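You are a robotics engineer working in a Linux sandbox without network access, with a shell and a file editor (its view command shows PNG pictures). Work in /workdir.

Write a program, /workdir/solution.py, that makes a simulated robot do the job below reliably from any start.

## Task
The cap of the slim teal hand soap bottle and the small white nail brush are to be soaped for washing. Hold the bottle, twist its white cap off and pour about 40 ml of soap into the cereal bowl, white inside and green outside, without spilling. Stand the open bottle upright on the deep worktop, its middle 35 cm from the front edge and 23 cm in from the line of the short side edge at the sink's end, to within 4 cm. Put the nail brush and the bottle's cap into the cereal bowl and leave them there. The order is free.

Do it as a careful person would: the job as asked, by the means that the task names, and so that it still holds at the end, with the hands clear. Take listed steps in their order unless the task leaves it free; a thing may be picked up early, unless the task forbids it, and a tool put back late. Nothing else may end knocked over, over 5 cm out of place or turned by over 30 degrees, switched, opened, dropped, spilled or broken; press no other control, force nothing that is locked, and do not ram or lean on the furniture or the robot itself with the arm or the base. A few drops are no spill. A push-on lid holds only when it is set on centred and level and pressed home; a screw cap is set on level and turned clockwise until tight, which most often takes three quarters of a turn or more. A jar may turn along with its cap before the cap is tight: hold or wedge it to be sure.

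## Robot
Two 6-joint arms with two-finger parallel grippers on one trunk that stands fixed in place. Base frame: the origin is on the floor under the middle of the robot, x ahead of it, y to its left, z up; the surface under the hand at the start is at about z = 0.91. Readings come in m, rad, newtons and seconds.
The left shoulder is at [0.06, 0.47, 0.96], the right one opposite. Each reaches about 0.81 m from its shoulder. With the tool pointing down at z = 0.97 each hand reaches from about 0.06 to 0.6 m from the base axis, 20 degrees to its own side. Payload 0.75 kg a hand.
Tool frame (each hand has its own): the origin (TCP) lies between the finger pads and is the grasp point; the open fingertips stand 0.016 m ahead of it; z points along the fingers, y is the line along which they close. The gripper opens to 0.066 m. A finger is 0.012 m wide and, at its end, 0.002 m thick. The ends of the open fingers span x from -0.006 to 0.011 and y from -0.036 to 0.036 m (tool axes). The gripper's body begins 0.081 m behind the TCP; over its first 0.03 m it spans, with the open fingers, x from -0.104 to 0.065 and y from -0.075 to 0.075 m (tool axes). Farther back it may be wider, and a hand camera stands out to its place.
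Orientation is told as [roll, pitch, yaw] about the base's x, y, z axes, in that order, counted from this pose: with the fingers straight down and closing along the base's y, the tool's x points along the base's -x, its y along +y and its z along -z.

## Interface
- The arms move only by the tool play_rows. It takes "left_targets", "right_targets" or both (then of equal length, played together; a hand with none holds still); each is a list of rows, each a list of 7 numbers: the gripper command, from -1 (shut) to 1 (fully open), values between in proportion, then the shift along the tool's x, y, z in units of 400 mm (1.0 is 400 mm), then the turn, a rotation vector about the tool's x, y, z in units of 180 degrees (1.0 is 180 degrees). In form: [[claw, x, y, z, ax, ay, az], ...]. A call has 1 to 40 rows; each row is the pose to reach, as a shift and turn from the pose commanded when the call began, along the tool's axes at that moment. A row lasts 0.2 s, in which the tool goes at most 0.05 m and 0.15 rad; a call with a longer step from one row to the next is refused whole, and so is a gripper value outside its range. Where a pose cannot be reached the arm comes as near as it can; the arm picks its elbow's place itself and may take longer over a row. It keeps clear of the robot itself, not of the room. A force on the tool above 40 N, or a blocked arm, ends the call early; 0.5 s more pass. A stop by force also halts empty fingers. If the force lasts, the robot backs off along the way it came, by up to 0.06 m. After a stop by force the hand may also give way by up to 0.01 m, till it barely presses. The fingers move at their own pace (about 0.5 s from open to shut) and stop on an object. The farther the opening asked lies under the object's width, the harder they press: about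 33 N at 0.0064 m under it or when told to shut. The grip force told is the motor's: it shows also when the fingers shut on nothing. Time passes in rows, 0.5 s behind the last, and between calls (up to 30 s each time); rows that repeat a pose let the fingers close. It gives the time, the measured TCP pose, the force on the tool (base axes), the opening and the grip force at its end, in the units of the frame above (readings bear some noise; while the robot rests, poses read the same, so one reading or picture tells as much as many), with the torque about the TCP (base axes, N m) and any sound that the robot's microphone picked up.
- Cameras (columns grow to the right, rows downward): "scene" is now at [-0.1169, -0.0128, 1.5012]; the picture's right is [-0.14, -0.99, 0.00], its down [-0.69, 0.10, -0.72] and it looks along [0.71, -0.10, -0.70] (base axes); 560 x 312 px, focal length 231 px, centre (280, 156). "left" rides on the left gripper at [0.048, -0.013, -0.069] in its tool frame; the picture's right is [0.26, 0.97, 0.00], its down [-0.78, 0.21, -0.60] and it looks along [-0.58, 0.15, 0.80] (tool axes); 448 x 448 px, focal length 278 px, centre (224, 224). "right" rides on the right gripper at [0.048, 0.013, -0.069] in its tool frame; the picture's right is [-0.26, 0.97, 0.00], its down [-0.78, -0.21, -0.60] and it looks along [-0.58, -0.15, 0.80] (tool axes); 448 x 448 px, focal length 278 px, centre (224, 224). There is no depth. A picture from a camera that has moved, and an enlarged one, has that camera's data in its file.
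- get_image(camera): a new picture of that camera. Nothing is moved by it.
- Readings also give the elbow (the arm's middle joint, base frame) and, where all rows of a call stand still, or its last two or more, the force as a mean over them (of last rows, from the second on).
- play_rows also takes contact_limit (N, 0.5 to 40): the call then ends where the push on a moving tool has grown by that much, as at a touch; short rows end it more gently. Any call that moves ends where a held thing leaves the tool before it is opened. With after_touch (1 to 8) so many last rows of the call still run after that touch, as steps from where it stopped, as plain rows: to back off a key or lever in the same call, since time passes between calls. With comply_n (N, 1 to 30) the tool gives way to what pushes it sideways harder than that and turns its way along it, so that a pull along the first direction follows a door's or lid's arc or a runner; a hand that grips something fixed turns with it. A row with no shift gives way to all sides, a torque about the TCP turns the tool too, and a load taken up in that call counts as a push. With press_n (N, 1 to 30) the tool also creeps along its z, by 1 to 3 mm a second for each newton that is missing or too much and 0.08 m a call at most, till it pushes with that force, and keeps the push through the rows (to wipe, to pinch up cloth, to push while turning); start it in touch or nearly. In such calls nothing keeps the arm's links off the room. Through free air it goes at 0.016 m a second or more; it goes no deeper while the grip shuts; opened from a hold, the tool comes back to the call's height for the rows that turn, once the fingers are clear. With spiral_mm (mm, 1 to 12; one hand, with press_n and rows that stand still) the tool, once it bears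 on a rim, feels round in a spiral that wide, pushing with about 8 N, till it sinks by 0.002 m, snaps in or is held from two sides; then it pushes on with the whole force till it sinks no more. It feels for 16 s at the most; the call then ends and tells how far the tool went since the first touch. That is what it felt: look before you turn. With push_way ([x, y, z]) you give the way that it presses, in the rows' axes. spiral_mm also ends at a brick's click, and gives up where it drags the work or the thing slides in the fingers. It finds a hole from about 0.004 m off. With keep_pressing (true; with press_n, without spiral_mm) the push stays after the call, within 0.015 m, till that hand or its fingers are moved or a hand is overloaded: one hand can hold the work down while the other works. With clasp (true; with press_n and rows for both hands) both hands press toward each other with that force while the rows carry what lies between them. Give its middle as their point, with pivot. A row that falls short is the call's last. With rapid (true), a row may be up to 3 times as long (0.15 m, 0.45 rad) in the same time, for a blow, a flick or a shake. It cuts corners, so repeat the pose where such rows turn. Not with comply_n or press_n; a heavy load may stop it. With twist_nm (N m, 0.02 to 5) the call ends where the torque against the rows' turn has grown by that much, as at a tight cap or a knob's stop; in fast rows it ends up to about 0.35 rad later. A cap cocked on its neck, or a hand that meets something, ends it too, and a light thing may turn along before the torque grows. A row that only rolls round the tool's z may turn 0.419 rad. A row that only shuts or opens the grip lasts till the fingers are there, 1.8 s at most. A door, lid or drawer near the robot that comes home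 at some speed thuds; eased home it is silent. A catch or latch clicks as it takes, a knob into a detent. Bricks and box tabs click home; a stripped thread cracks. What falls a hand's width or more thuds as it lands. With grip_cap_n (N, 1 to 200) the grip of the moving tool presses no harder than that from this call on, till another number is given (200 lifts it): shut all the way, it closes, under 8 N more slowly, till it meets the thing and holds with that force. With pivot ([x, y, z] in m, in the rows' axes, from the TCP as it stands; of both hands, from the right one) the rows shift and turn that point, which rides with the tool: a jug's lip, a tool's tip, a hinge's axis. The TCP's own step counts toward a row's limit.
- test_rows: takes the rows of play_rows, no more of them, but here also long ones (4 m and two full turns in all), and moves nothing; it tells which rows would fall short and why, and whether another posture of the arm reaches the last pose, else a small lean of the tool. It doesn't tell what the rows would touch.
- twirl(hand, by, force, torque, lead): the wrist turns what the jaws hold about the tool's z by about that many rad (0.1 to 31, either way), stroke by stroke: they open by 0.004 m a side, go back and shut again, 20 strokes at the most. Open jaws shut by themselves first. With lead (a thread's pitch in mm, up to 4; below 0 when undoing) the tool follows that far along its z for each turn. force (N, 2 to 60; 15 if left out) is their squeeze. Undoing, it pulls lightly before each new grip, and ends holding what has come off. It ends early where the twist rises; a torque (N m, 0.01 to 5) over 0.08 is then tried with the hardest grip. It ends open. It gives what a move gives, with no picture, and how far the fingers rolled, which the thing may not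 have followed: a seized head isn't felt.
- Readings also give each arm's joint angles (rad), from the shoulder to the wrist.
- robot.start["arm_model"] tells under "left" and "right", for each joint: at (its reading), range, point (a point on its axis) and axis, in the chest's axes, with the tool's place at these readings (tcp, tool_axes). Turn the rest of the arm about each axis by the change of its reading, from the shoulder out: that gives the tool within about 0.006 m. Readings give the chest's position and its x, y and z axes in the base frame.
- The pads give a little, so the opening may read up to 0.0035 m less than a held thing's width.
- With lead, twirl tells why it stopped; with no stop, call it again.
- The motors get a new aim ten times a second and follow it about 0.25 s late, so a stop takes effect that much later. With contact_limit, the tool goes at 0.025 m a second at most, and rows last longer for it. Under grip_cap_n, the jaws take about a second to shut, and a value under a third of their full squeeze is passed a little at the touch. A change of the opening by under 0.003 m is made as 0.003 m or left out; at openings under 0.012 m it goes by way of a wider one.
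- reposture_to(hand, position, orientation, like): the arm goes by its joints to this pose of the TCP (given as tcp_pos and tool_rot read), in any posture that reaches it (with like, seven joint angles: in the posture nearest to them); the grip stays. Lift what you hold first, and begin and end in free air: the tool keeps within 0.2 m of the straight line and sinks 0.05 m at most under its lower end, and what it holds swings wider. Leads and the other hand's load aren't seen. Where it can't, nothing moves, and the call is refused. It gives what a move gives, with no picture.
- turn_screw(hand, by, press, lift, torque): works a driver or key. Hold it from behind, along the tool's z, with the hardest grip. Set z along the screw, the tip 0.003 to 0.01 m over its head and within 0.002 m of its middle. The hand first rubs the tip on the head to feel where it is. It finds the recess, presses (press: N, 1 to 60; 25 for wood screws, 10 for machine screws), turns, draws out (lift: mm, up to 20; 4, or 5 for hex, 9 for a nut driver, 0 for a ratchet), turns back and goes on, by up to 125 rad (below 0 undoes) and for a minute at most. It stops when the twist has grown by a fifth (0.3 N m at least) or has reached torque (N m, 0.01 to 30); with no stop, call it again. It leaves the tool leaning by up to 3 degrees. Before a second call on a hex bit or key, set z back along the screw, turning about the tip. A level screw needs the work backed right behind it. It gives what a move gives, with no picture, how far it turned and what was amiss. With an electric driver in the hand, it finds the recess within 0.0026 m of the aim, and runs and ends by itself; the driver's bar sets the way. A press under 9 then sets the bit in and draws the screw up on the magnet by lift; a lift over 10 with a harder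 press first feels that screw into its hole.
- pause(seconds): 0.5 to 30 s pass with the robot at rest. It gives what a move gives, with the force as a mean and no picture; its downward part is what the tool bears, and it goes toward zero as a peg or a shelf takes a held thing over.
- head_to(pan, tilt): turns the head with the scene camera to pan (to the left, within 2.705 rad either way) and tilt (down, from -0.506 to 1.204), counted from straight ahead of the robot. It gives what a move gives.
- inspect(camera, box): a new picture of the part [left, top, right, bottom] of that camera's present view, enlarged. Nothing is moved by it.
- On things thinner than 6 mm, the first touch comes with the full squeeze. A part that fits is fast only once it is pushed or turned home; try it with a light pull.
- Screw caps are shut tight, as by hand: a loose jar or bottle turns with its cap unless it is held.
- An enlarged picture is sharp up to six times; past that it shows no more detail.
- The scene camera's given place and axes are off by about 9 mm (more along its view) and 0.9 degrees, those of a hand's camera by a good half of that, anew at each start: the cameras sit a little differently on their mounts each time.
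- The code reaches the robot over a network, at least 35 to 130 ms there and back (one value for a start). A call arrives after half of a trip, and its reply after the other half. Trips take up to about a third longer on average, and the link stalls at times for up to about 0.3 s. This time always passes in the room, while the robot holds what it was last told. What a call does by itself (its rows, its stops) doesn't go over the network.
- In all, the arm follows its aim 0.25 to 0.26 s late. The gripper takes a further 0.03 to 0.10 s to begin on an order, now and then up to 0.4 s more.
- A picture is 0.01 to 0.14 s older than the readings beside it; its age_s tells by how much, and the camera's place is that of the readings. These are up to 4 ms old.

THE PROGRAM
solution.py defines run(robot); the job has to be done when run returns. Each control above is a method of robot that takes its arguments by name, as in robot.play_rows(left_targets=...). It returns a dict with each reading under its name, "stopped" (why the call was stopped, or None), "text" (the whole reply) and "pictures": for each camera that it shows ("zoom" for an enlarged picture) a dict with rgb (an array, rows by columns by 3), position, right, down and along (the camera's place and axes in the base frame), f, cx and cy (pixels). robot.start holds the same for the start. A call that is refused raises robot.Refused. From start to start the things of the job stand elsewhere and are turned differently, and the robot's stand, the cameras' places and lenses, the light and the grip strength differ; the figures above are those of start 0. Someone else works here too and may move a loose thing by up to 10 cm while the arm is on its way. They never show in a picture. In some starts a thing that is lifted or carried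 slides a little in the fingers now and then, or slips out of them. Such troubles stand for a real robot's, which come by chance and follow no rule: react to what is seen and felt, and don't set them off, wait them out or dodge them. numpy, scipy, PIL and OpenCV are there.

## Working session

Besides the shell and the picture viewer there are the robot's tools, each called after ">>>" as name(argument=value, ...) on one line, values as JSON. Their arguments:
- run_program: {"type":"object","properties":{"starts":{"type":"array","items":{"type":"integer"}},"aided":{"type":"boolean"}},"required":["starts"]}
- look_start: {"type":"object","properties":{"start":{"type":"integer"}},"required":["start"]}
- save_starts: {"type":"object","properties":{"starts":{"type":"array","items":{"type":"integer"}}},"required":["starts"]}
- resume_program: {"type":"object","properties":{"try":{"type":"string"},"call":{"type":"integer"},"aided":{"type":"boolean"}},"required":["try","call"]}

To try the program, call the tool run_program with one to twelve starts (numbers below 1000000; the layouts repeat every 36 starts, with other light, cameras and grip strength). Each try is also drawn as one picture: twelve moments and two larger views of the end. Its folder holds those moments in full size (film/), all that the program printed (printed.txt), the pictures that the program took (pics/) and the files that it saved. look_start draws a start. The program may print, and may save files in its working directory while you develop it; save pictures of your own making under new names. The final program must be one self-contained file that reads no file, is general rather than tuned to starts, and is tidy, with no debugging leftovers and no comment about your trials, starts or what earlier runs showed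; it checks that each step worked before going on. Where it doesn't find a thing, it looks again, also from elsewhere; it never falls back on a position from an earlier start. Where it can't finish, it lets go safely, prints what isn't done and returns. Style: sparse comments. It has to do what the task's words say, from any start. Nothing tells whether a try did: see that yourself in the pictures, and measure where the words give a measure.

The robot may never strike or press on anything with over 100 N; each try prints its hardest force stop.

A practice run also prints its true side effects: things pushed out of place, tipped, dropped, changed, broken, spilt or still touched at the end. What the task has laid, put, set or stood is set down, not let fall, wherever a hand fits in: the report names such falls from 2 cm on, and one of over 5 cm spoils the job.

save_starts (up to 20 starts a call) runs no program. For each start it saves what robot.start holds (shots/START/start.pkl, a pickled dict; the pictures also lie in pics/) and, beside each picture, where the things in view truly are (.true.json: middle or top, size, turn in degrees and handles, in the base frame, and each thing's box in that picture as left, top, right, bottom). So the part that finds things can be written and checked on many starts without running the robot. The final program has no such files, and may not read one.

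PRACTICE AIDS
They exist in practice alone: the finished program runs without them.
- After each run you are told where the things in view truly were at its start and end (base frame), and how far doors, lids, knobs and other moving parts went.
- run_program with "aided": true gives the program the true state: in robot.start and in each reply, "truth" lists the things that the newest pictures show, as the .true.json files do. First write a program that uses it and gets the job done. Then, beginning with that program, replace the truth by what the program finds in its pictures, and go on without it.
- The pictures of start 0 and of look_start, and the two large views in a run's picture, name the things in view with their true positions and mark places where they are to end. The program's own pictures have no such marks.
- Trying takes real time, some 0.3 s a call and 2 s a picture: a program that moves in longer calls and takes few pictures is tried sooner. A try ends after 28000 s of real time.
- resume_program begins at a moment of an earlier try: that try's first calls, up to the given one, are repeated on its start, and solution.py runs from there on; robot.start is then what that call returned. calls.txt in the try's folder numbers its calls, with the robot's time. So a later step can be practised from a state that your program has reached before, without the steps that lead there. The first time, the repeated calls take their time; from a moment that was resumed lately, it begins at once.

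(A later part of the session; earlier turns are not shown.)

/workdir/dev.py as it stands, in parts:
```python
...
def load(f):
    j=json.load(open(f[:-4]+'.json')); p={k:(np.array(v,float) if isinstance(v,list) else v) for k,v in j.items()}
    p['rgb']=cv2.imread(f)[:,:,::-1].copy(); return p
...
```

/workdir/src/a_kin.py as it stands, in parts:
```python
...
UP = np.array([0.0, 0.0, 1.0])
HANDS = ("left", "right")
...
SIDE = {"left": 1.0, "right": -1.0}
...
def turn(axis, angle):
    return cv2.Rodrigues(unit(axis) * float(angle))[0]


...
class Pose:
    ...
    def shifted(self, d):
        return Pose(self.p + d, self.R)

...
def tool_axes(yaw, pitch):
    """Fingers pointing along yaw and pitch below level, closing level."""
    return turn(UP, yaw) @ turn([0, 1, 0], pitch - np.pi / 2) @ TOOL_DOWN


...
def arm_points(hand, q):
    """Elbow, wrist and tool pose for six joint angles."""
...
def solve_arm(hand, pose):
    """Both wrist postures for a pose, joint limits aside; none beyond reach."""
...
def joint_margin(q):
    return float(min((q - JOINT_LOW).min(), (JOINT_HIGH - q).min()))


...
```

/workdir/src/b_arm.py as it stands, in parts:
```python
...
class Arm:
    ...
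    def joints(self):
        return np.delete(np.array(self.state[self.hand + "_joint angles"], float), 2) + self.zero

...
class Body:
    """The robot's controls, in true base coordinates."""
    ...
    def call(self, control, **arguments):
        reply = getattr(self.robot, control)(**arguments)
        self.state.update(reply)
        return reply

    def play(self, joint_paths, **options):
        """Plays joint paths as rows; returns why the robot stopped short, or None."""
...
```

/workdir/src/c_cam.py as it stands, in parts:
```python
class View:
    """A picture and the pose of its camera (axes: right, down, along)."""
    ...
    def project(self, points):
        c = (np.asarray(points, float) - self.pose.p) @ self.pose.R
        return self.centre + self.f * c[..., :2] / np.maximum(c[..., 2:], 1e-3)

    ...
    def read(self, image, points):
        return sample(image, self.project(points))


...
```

View /workdir/v/a.png

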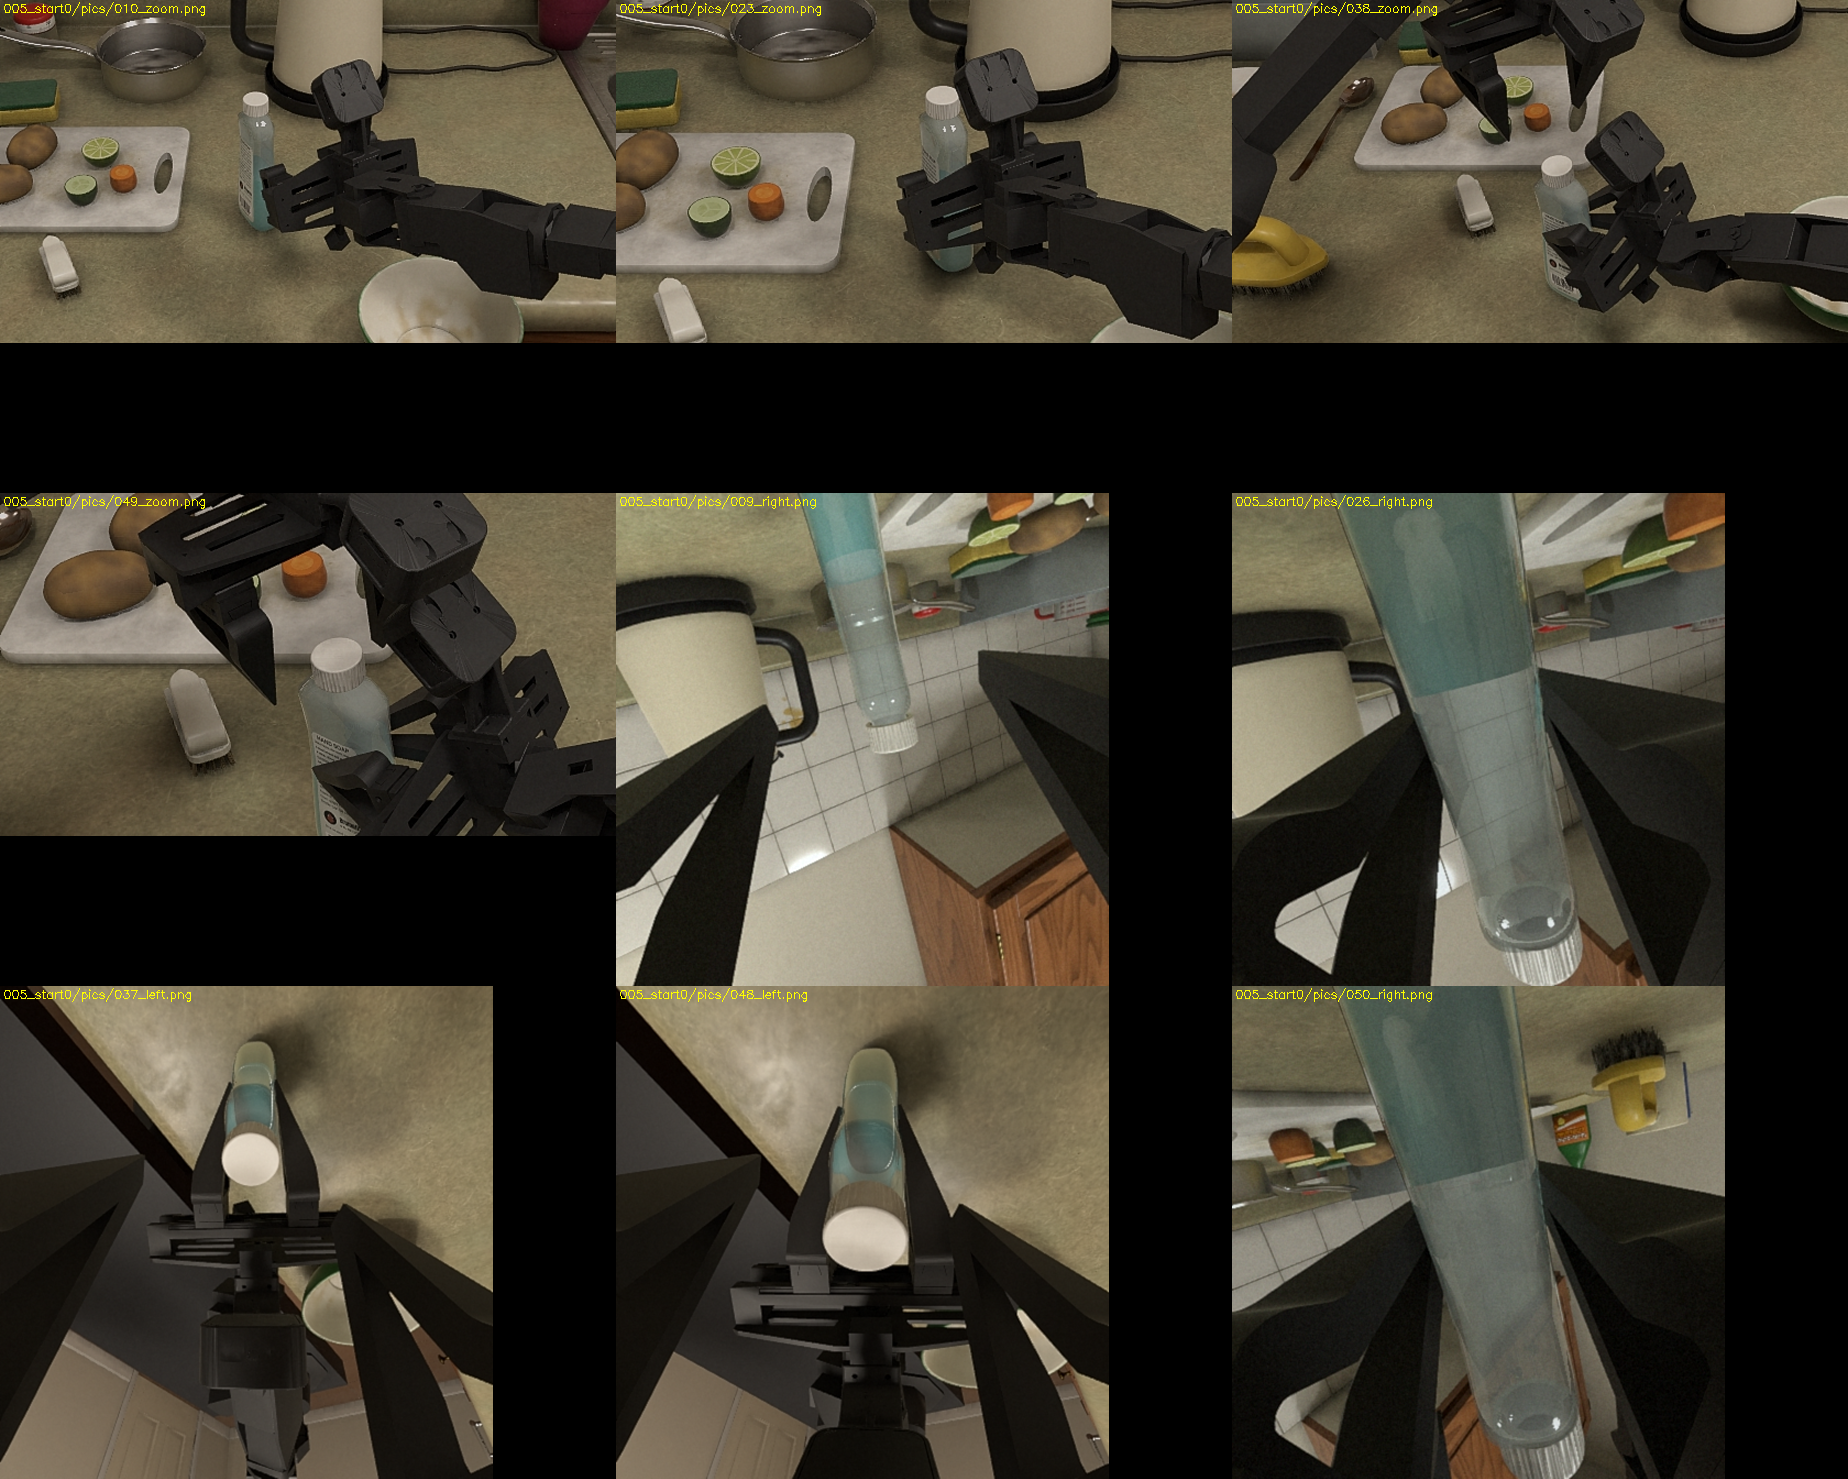

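```bash
cd /workdir && cat > t8.py <<'E'
exec(open('src/a_kin.py').read())
np.set_printoptions(suppress=True,linewidth=170,precision=2)
for q in ([0,-0.5,1.9,0,1.45,0],[0.15,-0.35,1.85,0.9,0.9,-0.6],[0.25,-0.3,1.9,-1.1,-1.0,1.0],[0.3,-0.55,2.2,0.0,-0.5,0.7],[0.3,-0.5,2.15,0.0,0.5,1.2]):
    for h in HANDS:
        e,w,P=arm_points(h,np.array(q)); cam=P.R@np.array([-0.58,0.15*SIDE[h],0.8])
        print(h,q,P.p,w,'z',P.R[:,2],'cam',cam)
for h in HANDS: print(solve_arm(h,Pose([0.25,0.5*SIDE[h],1.16],tool_axes(0,1.4))))
import pickle,glob
for s in range(0,36,3):
    st=pickle.load(open(f'shots/{s}/start.pkl','rb')); print(s,np.array(st['left_tcp_pos']),np.array(st['right_tcp_pos']),np.array(st['left_joint angles']),np.array(st['right_joint angles']))
E
python3 t8.py; cat lay.py
```

```text
left [0, -0.5, 1.9, 0, 1.45, 0] [0.32 0.47 1.11] [0.26 0.47 1.3 ] z [ 0.29  0.   -0.96] cam [ 0.79  0.15 -0.6 ]
right [0, -0.5, 1.9, 0, 1.45, 0] [ 0.32 -0.47  1.11] [ 0.26 -0.47  1.3 ] z [ 0.29  0.   -0.96] cam [ 0.79 -0.15 -0.6 ]
left [0.15, -0.35, 1.85, 0.9, 0.9, -0.6] [0.42 0.29 1.2 ] [0.31 0.43 1.28] z [ 0.56 -0.7  -0.44] cam [ 0.88 -0.48  0.05]
right [0.15, -0.35, 1.85, 0.9, 0.9, -0.6] [ 0.42 -0.29  1.2 ] [ 0.31 -0.43  1.28] z [ 0.56  0.7  -0.44] cam [0.88 0.48 0.05]
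left [0.25, -0.3, 1.9, -1.1, -1.0, 1.0] [0.39 0.23 1.33] [0.32 0.4  1.26] z [ 0.35 -0.86  0.37] cam [ 0.18 -0.49  0.85]
right [0.25, -0.3, 1.9, -1.1, -1.0, 1.0] [ 0.39 -0.23  1.33] [ 0.32 -0.4   1.26] z [0.35 0.86 0.37] cam [0.18 0.49 0.85]
left [0.3, -0.55, 2.2, 0.0, -0.5, 0.7] [0.42 0.36 1.3 ] [0.24 0.41 1.22] z [ 0.87 -0.27  0.41] cam [0.71 0.29 0.64]
right [0.3, -0.55, 2.2, 0.0, -0.5, 0.7] [ 0.42 -0.36  1.3 ] [ 0.24 -0.41  1.22] z [0.87 0.27 0.41] cam [ 0.71 -0.29  0.64]
left [0.3, -0.5, 2.15, 0.0, 0.5, 1.2] [0.42 0.36 1.12] [0.26 0.41 1.23] z [ 0.8  -0.25 -0.55] cam [ 0.85  0.36 -0.38]
right [0.3, -0.5, 2.15, 0.0, 0.5, 1.2] [ 0.42 -0.36  1.12] [ 0.26 -0.41  1.23] z [ 0.8   0.25 -0.55] cam [ 0.85 -0.36 -0.38]
[array([-0.19, -0.59,  1.77,  0.03,  1.8 , -0.18]), array([-0.19, -0.59,  1.77, -3.11, -1.8 ,  2.96])]
[array([-0.19, -0.59,  1.77,  0.03,  1.8 , -0.18]), array([-0.19, -0.59,  1.77, -3.11, -1.8 ,  2.96])]
0 [0.3  0.47 1.16] [ 0.27 -0.11  1.18] [-0.   -0.34  0.    1.58  0.    1.9  -0.01] [1.04 0.4  0.   0.56 0.   2.19 1.04]
3 [0.27 0.11 1.18] [ 0.25 -0.14  1.19] [1.04 0.41 0.   0.55 0.   2.19 1.04] [1.04 0.23 0.   0.84 0.   2.09 1.04]
6 [0.3  0.47 1.16] [ 0.26 -0.13  1.18] [-0.   -0.34  0.    1.58  0.    1.9  -0.  ] [1.04 0.26 0.   0.8  0.   2.1  1.04]
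9 [0.26 0.13 1.18] [ 0.27 -0.11  1.18] [1.04 0.28 0.   0.76 0.   2.12 1.04] [1.04 0.39 0.   0.58 0.   2.18 1.04]
12 [0.26 0.13 1.19] [ 0.26 -0.13  1.18] [1.04 0.27 0.   0.76 0.   2.11 1.04] [1.04 0.27 0.   0.77 0.   2.11 1.04]
15 [0.3  0.47 1.16] [ 0.3  -0.19  1.19] [ 0.   -0.34  0.    1.59  0.    1.9   0.  ] [0.86 0.13 0.   0.97 0.   2.05 0.86]
18 [0.26 0.12 1.18] [ 0.27 -0.12  1.18] [1.04 0.31 0.   0.71 0.   2.13 1.04] [1.04 0.36 0.   0.63 0.   2.16 1.04]
21 [0.3  0.3  1.21] [ 0.3  -0.47  1.16] [ 0.63 -0.08  0.    1.14 -0.    2.1   0.63] [-0.   -0.34  0.    1.58  0.    1.9   0.  ]
24 [0.3  0.47 1.16] [ 0.3  -0.29  1.19] [ 0.   -0.34  0.    1.58  0.    1.9   0.  ] [ 0.64 -0.11  0.    1.27  0.    1.99  0.64]
27 [0.26 0.14 1.19] [ 0.3  -0.47  1.16] [1.04 0.23 0.   0.83 0.   2.09 1.04] [-0.   -0.34  0.    1.58  0.    1.9   0.  ]
30 [0.3  0.47 1.18] [ 0.25 -0.15  1.19] [ 0.   -0.31  0.    1.48  0.    1.98  0.  ] [1.04 0.18 0.   0.9  0.   2.07 1.04]
33 [0.3  0.47 1.16] [ 0.3  -0.19  1.19] [ 0.   -0.34  0.    1.58 -0.    1.9   0.  ] [0.86 0.14 0.   0.96 0.   2.05 0.86]
import json,pickle,numpy as np,cv2
L={}
allth={}
for i in range(36):
    th={}; al=[]
    for c in ('scene','left','right'):
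        for t in json.load(open(f'shots/{i}/pics/000_{c}.true.json'))['things']:
            th.setdefault(t['name'],t); al.append(t)
    if 'deep worktop' in th: top=np.array(th['deep worktop']['top'][:2])
    else: top=np.array([0.64,0.52])
    cor=top-[0.39,0.65]
    L[i]=dict(corner=cor,bottle=th['hand soap bottle']['centre'][:2],byaw=th['hand soap bottle']['yaw'],bowl=th['cereal bowl']['centre'][:2],brush=th['nail brush']['centre'][:2],nyaw=th['nail brush']['yaw'])
    for t in al:
        if 'size' in t and 'centre' in t and t['name'] not in ('hand soap bottle','cereal bowl','nail brush','lid'):
            allth[(t['name'],tuple(np.round(np.array(t['centre'][:2])-cor,2)))]=t
pickle.dump(L,open('layouts.pkl','wb'))
for k,t in sorted(allth.items()): print(k[0],[float(a) for a in k[1]],t['size'],t['yaw'])
S=1400
im=np.full((900,1300,3),255,np.uint8)
P=lambda p:(int(1100-p[1]*S),int(830-p[0]*S))
cv2.line(im,P((0,0)),P((0,0.8)),(0,0,0));cv2.line(im,P((0,0)),P((0.2,0)),(0,0,0))
def box(c,s,yaw,col):
    a=np.radians(yaw);u=np.array([np.cos(a),np.sin(a)]);v=np.array([-u[1],u[0]])
    cv2.polylines(im,[np.array([P(c+u*s[0]/2*i+v*s[1]/2*j) for i,j in((1,1),(1,-1),(-1,-1),(-1,1))])],True,col)
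for k,t in allth.items(): box(np.array(k[1]),t['size'],t['yaw'],(128,128,128)); cv2.putText(im,k[0],P(k[1]),0,0.4,(0,0,0))
for i,l in L.items():
    c=l['corner']
    box(l['bottle']-c,(0.06,0.033),l['byaw'],(200,150,0)); cv2.putText(im,str(i),P(l['bottle']-c),0,0.4,(200,150,0))
    box(l['brush']-c,(0.072,0.028),l['nyaw'],(0,0,200)); cv2.putText(im,str(i),P(l['brush']-c),0,0.4,(0,0,200))
    cv2.circle(im,P(l['bowl']-c),int(0.075*S),(0,180,0)); cv2.putText(im,str(i),P(l['bowl']-c),0,0.4,(0,120,0))
    b=np.array(l['bottle']);w=np.array(l['bowl']);n=np.array(l['brush']);g=c+[0.35,0.23]
    d=lambda p:(round(float(np.hypot(*(p-[0.06,0.47]))),2),round(float(np.hypot(*(p-[0.06,-0.47]))),2))
    az=lambda p,s:np.degrees(np.arctan2(p[1]-s,p[0]-0.06))
    rel=lambda s:int((l['byaw']-az(b,s)+90)%180-90)
    print(i,np.round(c,2),'bottle',d(b),'relyaw',rel(0.47),rel(-0.47),'bowl',d(w),'brush',d(n),'goal',d(g),'b-w %.2f b-n %.2f w-n %.2f g-w %.2f g-n %.2f'%tuple(np.linalg.norm(x) for x in (b-w,b-n,w-n,g-w,g-n)))
cv2.drawMarker(im,P((0.35,0.23)),(255,0,255))
cv2.imwrite('v/a.png',im)
```

```bash
cd /workdir && python3 lay.py
```

```text
carrot top [0.35, 0.42] [0.033, 0.033, 0.024] -90.0
cucumber end [0.32, 0.46] [0.038, 0.038, 0.025] -90.0
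cucumber end [0.33, 0.46] [0.038, 0.038, 0.025] -90.0
cucumber end [0.33, 0.47] [0.038, 0.038, 0.025] -90.0
mug [0.12, 0.81] [0.116, 0.078, 0.095] -90.0
mug [0.12, 0.96] [0.116, 0.078, 0.095] -90.0
potato [0.34, 0.56] [0.076, 0.052, 0.036] -70.0
potato [0.34, 0.57] [0.076, 0.052, 0.036] -70.0
potato [0.41, 0.55] [0.076, 0.052, 0.036] -20.0
scrubbing brush [0.12, 0.67] [0.163, 0.063, 0.084] -90.0
side plate [0.36, 0.82] [0.2, 0.197, 0.02] -90.0
spoon [0.36, 0.68] [0.189, 0.039, 0.018] -10.0
squeezed lime half [0.4, 0.46] [0.047, 0.047, 0.023] -90.0
tumbler [0.12, 1.13] [0.08, 0.078, 0.092] -90.0
0 [ 0.25 -0.23] bottle (0.67, 0.7) relyaw 71 -14 bowl (0.68, 0.43) brush (0.46, 0.81) goal (0.72, 0.72) b-w 0.27 b-n 0.24 w-n 0.40 g-w 0.29 g-n 0.28
1 [ 0.25 -0.23] bottle (0.62, 0.72) relyaw 62 -26 bowl (0.69, 0.45) brush (0.48, 0.64) goal (0.72, 0.72) b-w 0.27 b-n 0.18 w-n 0.24 g-w 0.27 g-n 0.26
2 [ 0.25 -0.13] bottle (0.57, 0.79) relyaw -8 85 bowl (0.73, 0.65) brush (0.42, 0.7) goal (0.65, 0.79) b-w 0.22 b-n 0.19 w-n 0.31 g-w 0.16 g-n 0.26
3 [ 0.25 -0.23] bottle (0.74, 0.6) relyaw 53 -35 bowl (0.6, 0.57) brush (0.62, 0.74) goal (0.72, 0.72) b-w 0.15 b-n 0.19 w-n 0.17 g-w 0.19 g-n 0.10
4 [ 0.25 -0.38] bottle (0.75, 0.58) relyaw 54 -35 bowl (0.73, 0.4) brush (0.59, 0.54) goal (0.82, 0.63) b-w 0.18 b-n 0.17 w-n 0.17 g-w 0.25 g-n 0.26
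5 [ 0.3  -0.38] bottle (0.83, 0.62) relyaw 63 -15 bowl (0.83, 0.45) brush (0.59, 0.68) goal (0.86, 0.67) b-w 0.17 b-n 0.25 w-n 0.32 g-w 0.22 g-n 0.27
6 [ 0.25 -0.33] bottle (0.7, 0.67) relyaw 45 -41 bowl (0.78, 0.42) brush (0.43, 0.71) goal (0.79, 0.65) b-w 0.26 b-n 0.27 w-n 0.41 g-w 0.24 g-n 0.35
7 [ 0.3  -0.28] bottle (0.72, 0.72) relyaw -10 87 bowl (0.69, 0.49) brush (0.48, 0.69) goal (0.79, 0.72) b-w 0.23 b-n 0.24 w-n 0.26 g-w 0.26 g-n 0.31
8 [ 0.25 -0.13] bottle (0.58, 0.8) relyaw 63 -20 bowl (0.56, 0.53) brush (0.41, 0.72) goal (0.65, 0.79) b-w 0.28 b-n 0.21 w-n 0.20 g-w 0.29 g-n 0.26
9 [ 0.25 -0.23] bottle (0.63, 0.7) relyaw 76 -12 bowl (0.66, 0.46) brush (0.5, 0.71) goal (0.72, 0.72) b-w 0.24 b-n 0.13 w-n 0.27 g-w 0.27 g-n 0.22
10 [ 0.25 -0.13] bottle (0.57, 0.81) relyaw -68 28 bowl (0.53, 0.6) brush (0.37, 0.86) goal (0.65, 0.79) b-w 0.22 b-n 0.22 w-n 0.28 g-w 0.23 g-n 0.30
11 [ 0.3  -0.28] bottle (0.74, 0.64) relyaw -27 67 bowl (0.89, 0.63) brush (0.49, 0.82) goal (0.79, 0.72) b-w 0.16 b-n 0.31 w-n 0.46 g-w 0.16 g-n 0.32
12 [ 0.3  -0.28] bottle (0.69, 0.72) relyaw -18 77 bowl (0.69, 0.51) brush (0.47, 0.73) goal (0.79, 0.72) b-w 0.20 b-n 0.22 w-n 0.28 g-w 0.23 g-n 0.32
13 [ 0.3  -0.33] bottle (0.77, 0.67) relyaw -38 60 bowl (0.77, 0.45) brush (0.6, 0.65) goal (0.82, 0.7) b-w 0.22 b-n 0.17 w-n 0.25 g-w 0.25 g-n 0.22
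14 [ 0.3  -0.18] bottle (0.64, 0.74) relyaw 45 -40 bowl (0.66, 0.48) brush (0.65, 0.82) goal (0.72, 0.79) b-w 0.26 b-n 0.08 w-n 0.34 g-w 0.32 g-n 0.08
15 [ 0.25 -0.33] bottle (0.72, 0.61) relyaw 49 -39 bowl (0.82, 0.46) brush (0.6, 0.55) goal (0.79, 0.65) b-w 0.18 b-n 0.15 w-n 0.23 g-w 0.20 g-n 0.22
16 [ 0.3  -0.28] bottle (0.74, 0.68) relyaw 87 4 bowl (0.71, 0.49) brush (0.45, 0.69) goal (0.79, 0.72) b-w 0.19 b-n 0.29 w-n 0.29 g-w 0.24 g-n 0.34
17 [ 0.25 -0.33] bottle (0.75, 0.63) relyaw 40 -44 bowl (0.68, 0.47) brush (0.5, 0.67) goal (0.79, 0.65) b-w 0.18 b-n 0.25 w-n 0.23 g-w 0.22 g-n 0.29
18 [ 0.25 -0.23] bottle (0.61, 0.7) relyaw -47 41 bowl (0.72, 0.47) brush (0.51, 0.77) goal (0.72, 0.72) b-w 0.24 b-n 0.11 w-n 0.33 g-w 0.24 g-n 0.21
19 [ 0.25 -0.23] bottle (0.62, 0.72) relyaw 3 -85 bowl (0.73, 0.51) brush (0.44, 0.77) goal (0.72, 0.72) b-w 0.23 b-n 0.18 w-n 0.36 g-w 0.21 g-n 0.28
20 [ 0.25 -0.23] bottle (0.73, 0.64) relyaw 89 2 bowl (0.69, 0.42) brush (0.39, 0.78) goal (0.72, 0.72) b-w 0.23 b-n 0.36 w-n 0.41 g-w 0.30 g-n 0.33
21 [ 0.25 -0.03] bottle (0.56, 0.8) relyaw 48 -36 bowl (0.5, 0.65) brush (0.49, 0.84) goal (0.6, 0.86) b-w 0.18 b-n 0.09 w-n 0.19 g-w 0.24 g-n 0.12
22 [ 0.25 -0.33] bottle (0.71, 0.6) relyaw -43 45 bowl (0.73, 0.41) brush (0.55, 0.63) goal (0.79, 0.65) b-w 0.20 b-n 0.17 w-n 0.26 g-w 0.26 g-n 0.24
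23 [ 0.25 -0.13] bottle (0.58, 0.74) relyaw -34 55 bowl (0.7, 0.62) brush (0.35, 0.84) goal (0.65, 0.79) b-w 0.17 b-n 0.25 w-n 0.40 g-w 0.18 g-n 0.31
24 [ 0.3  -0.38] bottle (0.84, 0.61) relyaw -71 29 bowl (0.8, 0.42) brush (0.59, 0.52) goal (0.86, 0.67) b-w 0.19 b-n 0.28 w-n 0.21 g-w 0.25 g-n 0.31
25 [ 0.25 -0.13] bottle (0.58, 0.78) relyaw 41 -44 bowl (0.5, 0.63) brush (0.36, 0.82) goal (0.65, 0.79) b-w 0.18 b-n 0.22 w-n 0.21 g-w 0.23 g-n 0.29
26 [ 0.3  -0.08] bottle (0.59, 0.84) relyaw 69 -10 bowl (0.71, 0.71) brush (0.43, 0.82) goal (0.67, 0.86) b-w 0.19 b-n 0.16 w-n 0.30 g-w 0.16 g-n 0.24
27 [ 0.25 -0.23] bottle (0.62, 0.7) relyaw 34 -56 bowl (0.64, 0.5) brush (0.48, 0.78) goal (0.72, 0.72) b-w 0.19 b-n 0.16 w-n 0.29 g-w 0.23 g-n 0.25
28 [ 0.3  -0.08] bottle (0.57, 0.84) relyaw -64 34 bowl (0.58, 0.59) brush (0.4, 0.82) goal (0.67, 0.86) b-w 0.26 b-n 0.17 w-n 0.27 g-w 0.29 g-n 0.27
29 [ 0.3  -0.28] bottle (0.7, 0.71) relyaw -7 89 bowl (0.76, 0.52) brush (0.48, 0.7) goal (0.79, 0.72) b-w 0.19 b-n 0.22 w-n 0.31 g-w 0.20 g-n 0.31
30 [ 0.3  -0.28] bottle (0.72, 0.72) relyaw -66 31 bowl (0.87, 0.6) brush (0.53, 0.65) goal (0.79, 0.72) b-w 0.22 b-n 0.20 w-n 0.34 g-w 0.17 g-n 0.26
31 [ 0.25 -0.33] bottle (0.75, 0.61) relyaw -68 25 bowl (0.72, 0.42) brush (0.45, 0.73) goal (0.79, 0.65) b-w 0.20 b-n 0.31 w-n 0.35 g-w 0.25 g-n 0.34
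32 [ 0.25 -0.33] bottle (0.79, 0.57) relyaw 79 -6 bowl (0.73, 0.42) brush (0.63, 0.6) goal (0.79, 0.65) b-w 0.16 b-n 0.16 w-n 0.19 g-w 0.24 g-n 0.17
33 [ 0.25 -0.33] bottle (0.76, 0.62) relyaw 63 -21 bowl (0.72, 0.41) brush (0.51, 0.64) goal (0.79, 0.65) b-w 0.22 b-n 0.25 w-n 0.27 g-w 0.26 g-n 0.28
34 [ 0.25 -0.13] bottle (0.59, 0.73) relyaw -6 83 bowl (0.68, 0.65) brush (0.34, 0.78) goal (0.65, 0.79) b-w 0.13 b-n 0.25 w-n 0.36 g-w 0.15 g-n 0.32
35 [ 0.25 -0.13] bottle (0.57, 0.8) relyaw 25 -58 bowl (0.61, 0.61) brush (0.36, 0.81) goal (0.65, 0.79) b-w 0.19 b-n 0.21 w-n 0.29 g-w 0.18 g-n 0.29
```

View /workdir/v/a.png

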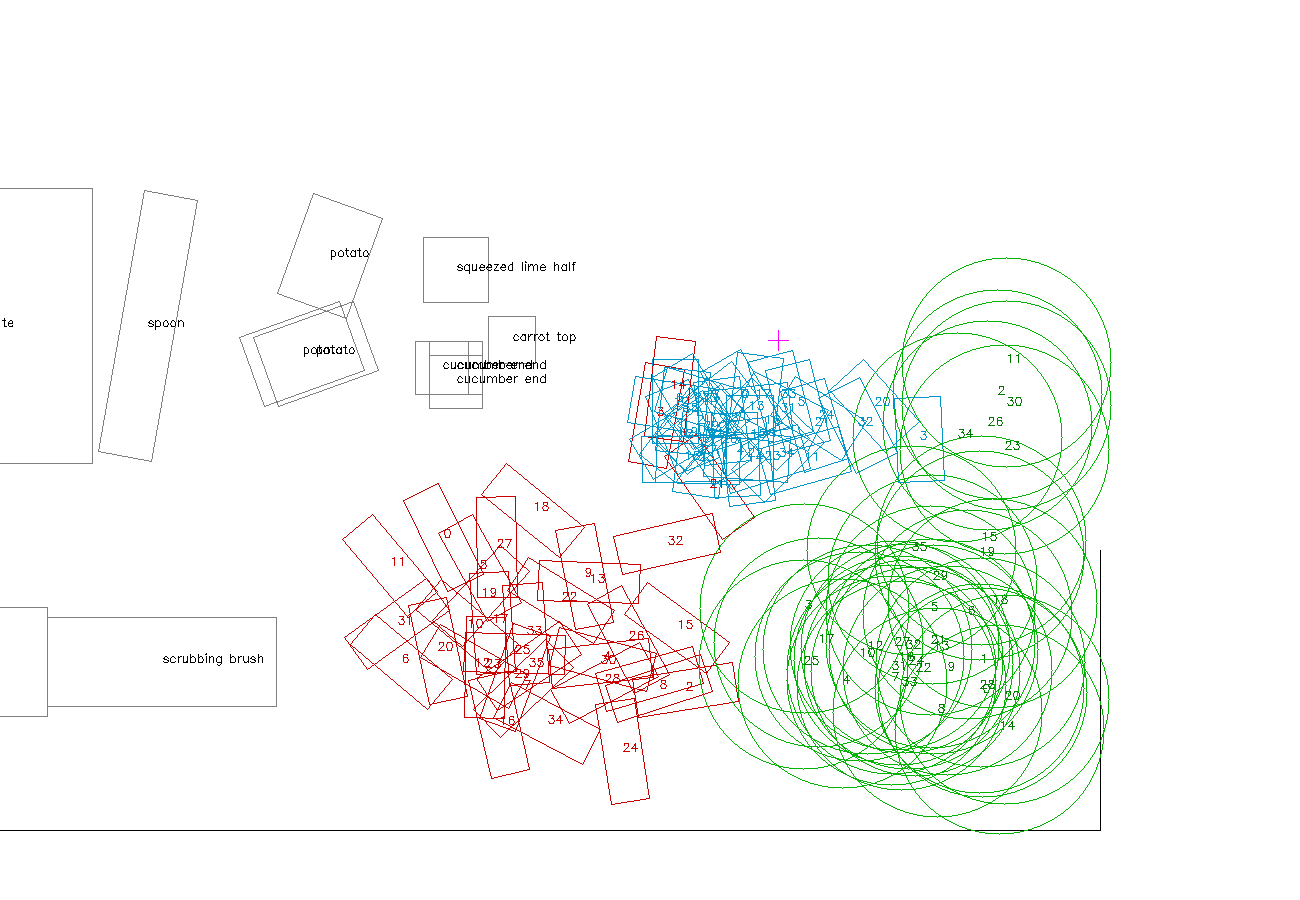

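```bash
cd /workdir && cat > e6.py <<'E'
import pickle
SIGHTS=[[0.0,-0.5,1.75,0,1.6,0],[0.15,-0.35,1.85,0.9,0.9,-0.6],[0.3,-0.45,1.95,0.0,0.45,1.2],[0.2,-0.3,2.2,-0.9,-0.6,0.8],[0.0,-0.5,2.3,0.0,-0.5,-0.5]]
def run(robot):
    B=Body(robot); out={'cal':[]}
    T={t['name']:t for t in robot.start['truth']}
    for q in SIGHTS+[SIGHTS[0]]:
        q=np.array(q)
        s=B.play({h:np.linspace(B.arms[h].aim,q,int(np.abs(q-B.arms[h].aim).max()/0.09)+2)[1:] for h in HANDS})
        print(s,[np.round(B.arms[h].joints()-q,3) for h in HANDS])
        for h in HANDS:
            r=B.call('get_image',camera=h); out['cal'].append((h,B.arms[h].joints(),r['pictures'][h],r['truth']))
    B.call('head_to',pan=0.0,tilt=0.75)
    r=B.call('get_image',camera='scene'); S=View(r['pictures']['scene'])
    T.update({t['name']:t for t in r['truth']})
    def z(P,k):
        u,v=S.project(P); r=B.call('inspect',camera='scene',box=[float(x) for x in (u-280/k,v-156/k,u+280/k,v+156/k)])
        return r['pictures']['zoom']
    out['scene']=r['pictures']['scene']; out['wide']=z([0.48,T['deep worktop']['top'][1]-0.4,0.93],2.1)
    for n in ('hand soap bottle','cereal bowl','nail brush'): out[n]=z(T[n]['centre'],5)
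    out['T']=T; out['hull']=[]
    if abs(T['hand soap bottle']['centre'][1]-0.026)<1e-4:
        rng=np.random.default_rng(1); h='left'; a=B.arms[h]
        out['bg']=z([0.3,0.15,1.17],2.0)
        for k in range(36):
            while True:
                P=Pose([0,0,0],tool_axes(rng.uniform(-1.9,0.6),rng.uniform(-0.2,1.6))@turn(UP,rng.uniform(-3,3)))
                P=P.shifted(np.array([0.3,0.15,1.22])+0.07*P.R[:,2])
                qs=[q for q in solve_arm(h,P) if joint_margin(q)>0.1]
                if not qs: continue
                q=min(qs,key=lambda q:np.abs(q-a.aim).sum())
                path=np.linspace(a.aim,q,int(np.abs(q-a.aim).max()/0.09)+2)[1:]
                if min(arm_points(h,x)[2].p[2] for x in path)>1.12 and (k==0 or len(path)<20): break
            s=B.play({h:path})
            if s: print(k,s)
            out['hull'].append((a.joints(),z([0.3,0.15,1.17],2.0)))
    pickle.dump(out,open('log.pkl','wb'))
E
cat src/a_kin.py src/b_arm.py src/c_cam.py e6.py > solution.py
```

```text
(no output)
```

>>> run_program(starts=[0,3,11,14,21,26], aided=true)

```text
start 0: the program ran to its end; ended at 131 s after 97 calls; force stops 0; side effects: none; picture: runs/012_start0/film.png
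truly, at the start (base frame, m): hand soap bottle middle [0.559, 0.026, 0.991], turned -150.0 degrees; cereal bowl middle [0.348, -0.146, 0.944], turned -174.0 degrees; deep worktop top [0.64, 0.42, 0.91], turned -90.0 degrees; nail brush middle [0.459, 0.239, 0.929], turned -154.0 degrees; lid middle [0.559, 0.026, 1.068], turned -150.0 degrees; scrubbing brush middle [0.37, 0.443, 0.952], turned -90.0 degrees; mug middle [0.37, 0.582, 0.957], turned -90.0 degrees; mug middle [0.37, 0.732, 0.957], turned -90.0 degrees; potato middle [0.585, 0.335, 0.939], turned -70.0 degrees; side plate middle [0.613, 0.59, 0.92], turned -90.0 degrees; spoon middle [0.605, 0.447, 0.919], turned -10.0 degrees; cucumber end middle [0.575, 0.235, 0.933], turned -90.0 degrees; potato middle [0.66, 0.315, 0.939], turned -20.0 degrees
truly, at the end (base frame, m): hand soap bottle middle [0.559, 0.026, 0.991], turned -150.0 degrees; cereal bowl middle [0.348, -0.146, 0.944], turned -174.0 degrees; deep worktop top [0.64, 0.42, 0.91], turned -90.0 degrees; nail brush middle [0.459, 0.239, 0.929], turned -154.0 degrees; lid middle [0.559, 0.026, 1.068], turned -150.0 degrees; carrot top middle [0.6, 0.19, 0.933], turned -90.0 degrees; cucumber end middle [0.575, 0.235, 0.933], turned -90.0 degrees; squeezed lime half middle [0.65, 0.225, 0.932], turned -90.0 degrees; plastic board middle [0.63, 0.26, 0.915], turned -90.0 degrees; potato middle [0.585, 0.335, 0.939], turned -70.0 degrees; potato middle [0.66, 0.315, 0.939], turned -20.0 degrees; scrubbing brush middle [0.37, 0.443, 0.952], turned -90.0 degrees; cutlery drawer middle [0.469, 0.053, 0.758], slid to 0.0 (shut 0.0, open 0.42); kettle lid middle [0.849, -0.065, 1.125], turned to -0.0 degrees (shut 0.0, open 82.0); spoon middle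 [0.605, 0.447, 0.919], turned -10.0 degrees; sponge middle [0.782, 0.36, 0.926]
truly, parts that move: kettle lid turns from 0 (shut) to 82 (open) degrees: -0 at the start, -0 to -0 on the way, -0 at the end; cutlery drawer slides from 0 (shut) to 420 (open) mm: 0 at the start, 0 to 0 on the way, 0 at the end
None [array([ 0.002, -0.006, -0.008, -0.003,  0.002, -0.002]), array([-0.035, -0.01 ,  0.001,  0.028, -0.001, -0.03 ])]
None [array([-0.002, -0.001, -0.01 , -0.013,  0.008,  0.003]), array([-0.021, -0.008,  0.   ,  0.018,  0.018, -0.013])]
None [array([ 0.   , -0.004, -0.007,  0.003,  0.002, -0.008]), array([-0.017, -0.011,  0.001,  0.052, -0.001, -0.045])]
None [array([ 0.051, -0.077, -0.132,  0.471,  0.527,  0.172]), array([ 0.053, -0.094, -0.146,  0.691,  0.616,  0.078])]
None [array([ 0.124, -0.092, -0.139,  1.937, -0.053, -1.509]), array([ 0.117, -0.109, -0.162, -0.976,  1.137,  1.498])]
None [array([-0.059, -0.024,  0.194,  3.042, -2.46 , -2.84 ]), array([-0.124, -0.018,  0.161,  0.072, -0.582,  0.283])]

start 3: the program ran to its end; ended at 23 s after 24 calls; force stops 0; side effects: none; picture: runs/012_start3/film.png
truly, at the start (base frame, m): hand soap bottle middle [0.529, -0.101, 0.991], turned 3.0 degrees; cereal bowl middle [0.408, -0.019, 0.944], turned 87.0 degrees; deep worktop top [0.64, 0.42, 0.91], turned -90.0 degrees; nail brush middle [0.546, 0.087, 0.929], turned 170.0 degrees; lid middle [0.529, -0.101, 1.068], turned 3.0 degrees; cucumber end middle [0.575, 0.235, 0.933], turned -90.0 degrees; carrot top middle [0.6, 0.19, 0.933], turned -90.0 degrees; scrubbing brush middle [0.37, 0.443, 0.952], turned -90.0 degrees
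truly, at the end (base frame, m): hand soap bottle middle [0.529, -0.101, 0.991], turned 3.0 degrees; cereal bowl middle [0.408, -0.019, 0.944], turned 87.0 degrees; deep worktop top [0.64, 0.42, 0.91], turned -90.0 degrees; nail brush middle [0.546, 0.087, 0.929], turned 170.0 degrees; lid middle [0.529, -0.101, 1.068], turned 3.0 degrees; scrubbing brush middle [0.37, 0.443, 0.952], turned -90.0 degrees; mug middle [0.37, 0.582, 0.957], turned -90.0 degrees; mug middle [0.37, 0.732, 0.957], turned -90.0 degrees; side plate middle [0.613, 0.59, 0.92], turned -90.0 degrees; potato middle [0.585, 0.335, 0.939], turned -70.0 degrees; spoon middle [0.605, 0.447, 0.919], turned -10.0 degrees; potato middle [0.66, 0.315, 0.939], turned -20.0 degrees; cucumber end middle [0.575, 0.235, 0.933], turned -90.0 degrees; plastic board middle [0.63, 0.26, 0.915], turned -90.0 degrees; squeezed lime half middle [0.65, 0.225, 0.932], turned -90.0 degrees; carrot top middle [0.6, 0.19, 0.933], turned -90.0 degrees
truly, parts that move: wide utensil drawer slides from 0 (shut) to 420 (open) mm: 0 at the start, 0 to 0 on the way, 0 at the end
None [array([-0.033, -0.01 , -0.003,  0.024, -0.001, -0.028]), array([-0.037, -0.008, -0.005,  0.023,  0.002, -0.031])]
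None [array([-0.023, -0.006, -0.003,  0.02 ,  0.023, -0.014]), array([-0.017, -0.006, -0.003,  0.016,  0.018, -0.013])]
None [array([-0.021, -0.006, -0.002,  0.052,  0.004, -0.041]), array([-0.016, -0.006, -0.002,  0.047,  0.   , -0.036])]
None [array([ 0.039, -0.08 , -0.123,  0.41 ,  0.518,  0.252]), array([ 0.053, -0.091, -0.147,  0.699,  0.609,  0.064])]
None [array([ 0.094, -0.092, -0.136,  1.977, -0.025, -1.528]), array([ 0.112, -0.104, -0.16 , -0.986,  1.128,  1.507])]
None [array([-0.073, -0.029,  0.212,  3.067, -2.426, -2.845]), array([-0.122, -0.015,  0.156,  0.065, -0.584,  0.283])]

start 11: the program ran to its end; ended at 21 s after 24 calls; force stops 0; side effects: none; picture: runs/012_start11/film.png
truly, at the start (base frame, m): hand soap bottle middle [0.564, -0.069, 0.991], turned 106.0 degrees; cereal bowl middle [0.634, -0.213, 0.944], turned 75.0 degrees; deep worktop top [0.69, 0.37, 0.91], turned -90.0 degrees; nail brush middle [0.489, 0.227, 0.929], turned -140.0 degrees; lid middle [0.564, -0.069, 1.068], turned 106.0 degrees; mug middle [0.42, 0.532, 0.957], turned -90.0 degrees; scrubbing brush middle [0.42, 0.393, 0.952], turned -90.0 degrees; mug middle [0.42, 0.682, 0.957], turned -90.0 degrees; side plate middle [0.663, 0.54, 0.92], turned -90.0 degrees; potato middle [0.635, 0.285, 0.939], turned -70.0 degrees
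truly, at the end (base frame, m): hand soap bottle middle [0.564, -0.069, 0.991], turned 106.0 degrees; cereal bowl middle [0.634, -0.213, 0.944], turned 75.0 degrees; deep worktop top [0.69, 0.37, 0.91], turned -90.0 degrees; nail brush middle [0.489, 0.227, 0.929], turned -140.0 degrees; lid middle [0.564, -0.069, 1.068], turned 106.0 degrees; mug middle [0.42, 0.532, 0.957], turned -90.0 degrees; scrubbing brush middle [0.42, 0.393, 0.952], turned -90.0 degrees; mug middle [0.42, 0.682, 0.957], turned -90.0 degrees; side plate middle [0.663, 0.54, 0.92], turned -90.0 degrees; potato middle [0.635, 0.285, 0.939], turned -70.0 degrees; spoon middle [0.655, 0.397, 0.919], turned -10.0 degrees; tumbler middle [0.42, 0.85, 0.956], turned -90.0 degrees; wide utensil drawer middle [0.515, 0.618, 0.756], slid to 0.0 (shut 0.0, open 0.42)
truly, parts that move: wide utensil drawer slides from 0 (shut) to 420 (open) mm: 0 at the start, 0 to 0 on the way, 0 at the end
None [array([-0.002, -0.01 , -0.003,  0.003, -0.005,  0.   ]), array([-0.024, -0.006, -0.008,  0.024,  0.006, -0.023])]
None [array([ 0.   , -0.004, -0.009, -0.017,  0.002,  0.007]), array([-0.016, -0.008,  0.   ,  0.015,  0.015, -0.013])]
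None [array([ 0.002, -0.006, -0.006,  0.   ,  0.   , -0.008]), array([-0.01 , -0.014,  0.005,  0.035, -0.003, -0.025])]
None [array([ 0.051, -0.079, -0.13 ,  0.448,  0.53 ,  0.198]), array([ 0.055, -0.091, -0.147,  0.717,  0.607,  0.034])]
None [array([ 0.12 , -0.095, -0.134,  1.932, -0.057, -1.5  ]), array([ 0.12 , -0.102, -0.157, -1.016,  1.127,  1.531])]
None [array([-0.063, -0.024,  0.193,  3.067, -2.455, -2.848]), array([-0.112, -0.015,  0.163,  0.054, -0.602,  0.286])]

start 14: the program ran to its end; ended at 22 s after 24 calls; force stops 0; side effects: none; picture: runs/012_start14/film.png
truly, at the start (base frame, m): hand soap bottle middle [0.563, 0.072, 0.991], turned 7.0 degrees; cereal bowl middle [0.372, -0.108, 0.944], turned -83.0 degrees; deep worktop top [0.69, 0.47, 0.91], turned -90.0 degrees; nail brush middle [0.615, 0.127, 0.929], turned 173.0 degrees; lid middle [0.563, 0.072, 1.068], turned 7.0 degrees
truly, at the end (base frame, m): hand soap bottle middle [0.563, 0.072, 0.991], turned 7.0 degrees; cereal bowl middle [0.372, -0.108, 0.944], turned -83.0 degrees; deep worktop top [0.69, 0.47, 0.91], turned -90.0 degrees; nail brush middle [0.615, 0.127, 0.929], turned 173.0 degrees; lid middle [0.563, 0.072, 1.068], turned 7.0 degrees; scrubbing brush middle [0.42, 0.493, 0.952], turned -90.0 degrees; mug middle [0.42, 0.632, 0.957], turned -90.0 degrees; potato middle [0.635, 0.385, 0.939], turned -70.0 degrees; mug middle [0.42, 0.782, 0.957], turned -90.0 degrees; spoon middle [0.655, 0.497, 0.919], turned -10.0 degrees; cucumber end middle [0.625, 0.285, 0.933], turned -90.0 degrees; side plate middle [0.663, 0.64, 0.92], turned -90.0 degrees; potato middle [0.71, 0.365, 0.939], turned -20.0 degrees; plastic board middle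 [0.68, 0.31, 0.915], turned -90.0 degrees; carrot top middle [0.65, 0.24, 0.933], turned -90.0 degrees; squeezed lime half middle [0.7, 0.275, 0.932], turned -90.0 degrees
None [array([-0.03 , -0.006, -0.001,  0.024, -0.005, -0.023]), array([ 0.   , -0.008, -0.008,  0.   ,  0.002,  0.   ])]
None [array([-0.012, -0.004, -0.003,  0.016,  0.013, -0.007]), array([ 0.002,  0.003, -0.014, -0.013,  0.008,  0.008])]
None [array([-0.017, -0.011,  0.   ,  0.051,  0.004, -0.038]), array([ 0.004, -0.006, -0.004, -0.003,  0.002, -0.001])]
None [array([ 0.053, -0.093, -0.144,  0.663,  0.609,  0.106]), array([ 0.053, -0.077, -0.132,  0.455,  0.532,  0.186])]
None [array([ 0.115, -0.106, -0.164, -0.991,  1.128,  1.507]), array([ 0.124, -0.09 , -0.134,  1.918, -0.055, -1.486])]
None [array([-0.127, -0.015,  0.163,  0.073, -0.589,  0.272]), array([-0.058, -0.027,  0.196,  3.054, -2.453, -2.836])]

start 21: the program ran to its end; ended at 24 s after 24 calls; force stops 0; side effects: none; picture: runs/012_start21/film.png
truly, at the start (base frame, m): hand soap bottle middle [0.539, 0.174, 0.991], turned -163.0 degrees; cereal bowl middle [0.383, 0.091, 0.944], turned 71.0 degrees; deep worktop top [0.64, 0.62, 0.91], turned -90.0 degrees; nail brush middle [0.495, 0.249, 0.929], turned -145.0 degrees; lid middle [0.539, 0.174, 1.068], turned -163.0 degrees; cucumber end middle [0.575, 0.435, 0.933], turned -90.0 degrees; carrot top middle [0.6, 0.39, 0.933], turned -90.0 degrees
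truly, at the end (base frame, m): hand soap bottle middle [0.539, 0.174, 0.991], turned -163.0 degrees; cereal bowl middle [0.383, 0.091, 0.944], turned 71.0 degrees; deep worktop top [0.64, 0.62, 0.91], turned -90.0 degrees; nail brush middle [0.495, 0.249, 0.929], turned -145.0 degrees; lid middle [0.539, 0.174, 1.068], turned -163.0 degrees; scrubbing brush middle [0.37, 0.643, 0.952], turned -90.0 degrees; cucumber end middle [0.575, 0.435, 0.933], turned -90.0 degrees; potato middle [0.585, 0.535, 0.939], turned -70.0 degrees; carrot top middle [0.6, 0.39, 0.933], turned -90.0 degrees; mug middle [0.37, 0.782, 0.957], turned -90.0 degrees; plastic board middle [0.63, 0.46, 0.915], turned -90.0 degrees; squeezed lime half middle [0.65, 0.425, 0.932], turned -90.0 degrees; potato middle [0.66, 0.515, 0.939], turned -20.0 degrees; spoon middle [0.605, 0.647, 0.919], turned -10.0 degrees
truly, parts that move: cutlery drawer slides from 0 (shut) to 420 (open) mm: 0 at the start, 0 to 0 on the way, 0 at the end; kettle lid turns from 0 (shut) to 82 (open) degrees: -0 at the start, -0 to -0 on the way, -0 at the end
None [array([-0.01 , -0.01 , -0.006,  0.014,  0.002, -0.012]), array([ 0.003, -0.008, -0.008,  0.   ,  0.   , -0.007])]
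None [array([-0.009, -0.004, -0.002,  0.004,  0.004, -0.004]), array([ 0.004, -0.003, -0.009, -0.012,  0.001,  0.005])]
None [array([-0.003, -0.007, -0.004,  0.009, -0.001, -0.004]), array([ 0.002, -0.004, -0.007, -0.002,  0.004, -0.003])]
None [array([-0.003, -0.004, -0.003,  0.003, -0.002,  0.003]), array([ 0.001, -0.002, -0.008, -0.001,  0.001, -0.002])]
None [array([-0.007, -0.008, -0.005, -0.01 ,  0.006,  0.018]), array([ 0.005, -0.008, -0.008,  0.019,  0.011, -0.017])]
None [array([-0.014, -0.018, -0.001,  0.014, -0.005, -0.007]), array([ 0.003, -0.01 , -0.006,  0.   , -0.001,  0.007])]

start 26: the program ran to its end; ended at 25 s after 24 calls; force stops 0; side effects: none; picture: runs/012_start26/film.png
truly, at the start (base frame, m): hand soap bottle middle [0.577, 0.19, 0.991], turned 41.0 degrees; cereal bowl middle [0.589, 0.0, 0.944], turned 59.0 degrees; deep worktop top [0.69, 0.57, 0.91], turned -90.0 degrees; nail brush middle [0.436, 0.257, 0.929], turned -152.0 degrees; lid middle [0.577, 0.19, 1.068], turned 41.0 degrees; scrubbing brush middle [0.42, 0.593, 0.952], turned -90.0 degrees; cucumber end middle [0.625, 0.385, 0.933], turned -90.0 degrees; carrot top middle [0.65, 0.34, 0.933], turned -90.0 degrees
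truly, at the end (base frame, m): hand soap bottle middle [0.577, 0.19, 0.991], turned 41.0 degrees; cereal bowl middle [0.589, 0.0, 0.944], turned 59.0 degrees; deep worktop top [0.69, 0.57, 0.91], turned -90.0 degrees; nail brush middle [0.436, 0.257, 0.929], turned -152.0 degrees; lid middle [0.577, 0.19, 1.068], turned 41.0 degrees; scrubbing brush middle [0.42, 0.593, 0.952], turned -90.0 degrees; mug middle [0.42, 0.732, 0.957], turned -90.0 degrees; potato middle [0.635, 0.485, 0.939], turned -70.0 degrees; cucumber end middle [0.625, 0.385, 0.933], turned -90.0 degrees; carrot top middle [0.65, 0.34, 0.933], turned -90.0 degrees; plastic board middle [0.68, 0.41, 0.915], turned -90.0 degrees
truly, parts that move: cutlery drawer slides from 0 (shut) to 420 (open) mm: 0 at the start, 0 to 0 on the way, 0 at the end
None [array([-0.009, -0.011, -0.003,  0.005, -0.003, -0.01 ]), array([ 0.   , -0.004, -0.012, -0.005,  0.006, -0.002])]
None [array([-0.009, -0.004, -0.007,  0.002,  0.011, -0.006]), array([ 0.   , -0.003, -0.007, -0.008,  0.002, -0.002])]
None [array([-0.007, -0.009, -0.004,  0.021, -0.001, -0.022]), array([ 0.007, -0.002, -0.007, -0.023,  0.002,  0.022])]
None [array([-0.003, -0.007, -0.008, -0.008,  0.007,  0.008]), array([-0.001, -0.002, -0.013, -0.011,  0.008,  0.006])]
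None [array([-0.012, -0.008, -0.007, -0.026,  0.003,  0.036]), array([-0.003, -0.006, -0.01 , -0.005,  0.008,  0.003])]
None [array([-0.017, -0.013, -0.001,  0.021, -0.005, -0.01 ]), array([-0.005, -0.011, -0.005,  0.003, -0.005, -0.002])]
```

```bash
cd /workdir && cut -c1-400 runs/012_start3/calls.txt | head -24
```

```text
1 3.4 s play_rows
2 3.5 s get_image
3 3.5 s get_image
4 6.4 s play_rows
5 6.4 s get_image
6 6.5 s get_image
7 11.3 s play_rows
8 11.4 s get_image
9 11.5 s get_image
10 13.6 s play_rows
11 13.7 s get_image
12 13.8 s get_image
13 17.8 s play_rows
14 17.9 s get_image
15 18.0 s get_image
16 20.6 s play_rows
17 20.7 s get_image
18 20.8 s get_image
19 22.1 s head_to
20 22.2 s get_image
21 22.3 s inspect
22 22.3 s inspect
23 22.4 s inspect
24 22.5 s inspect
```

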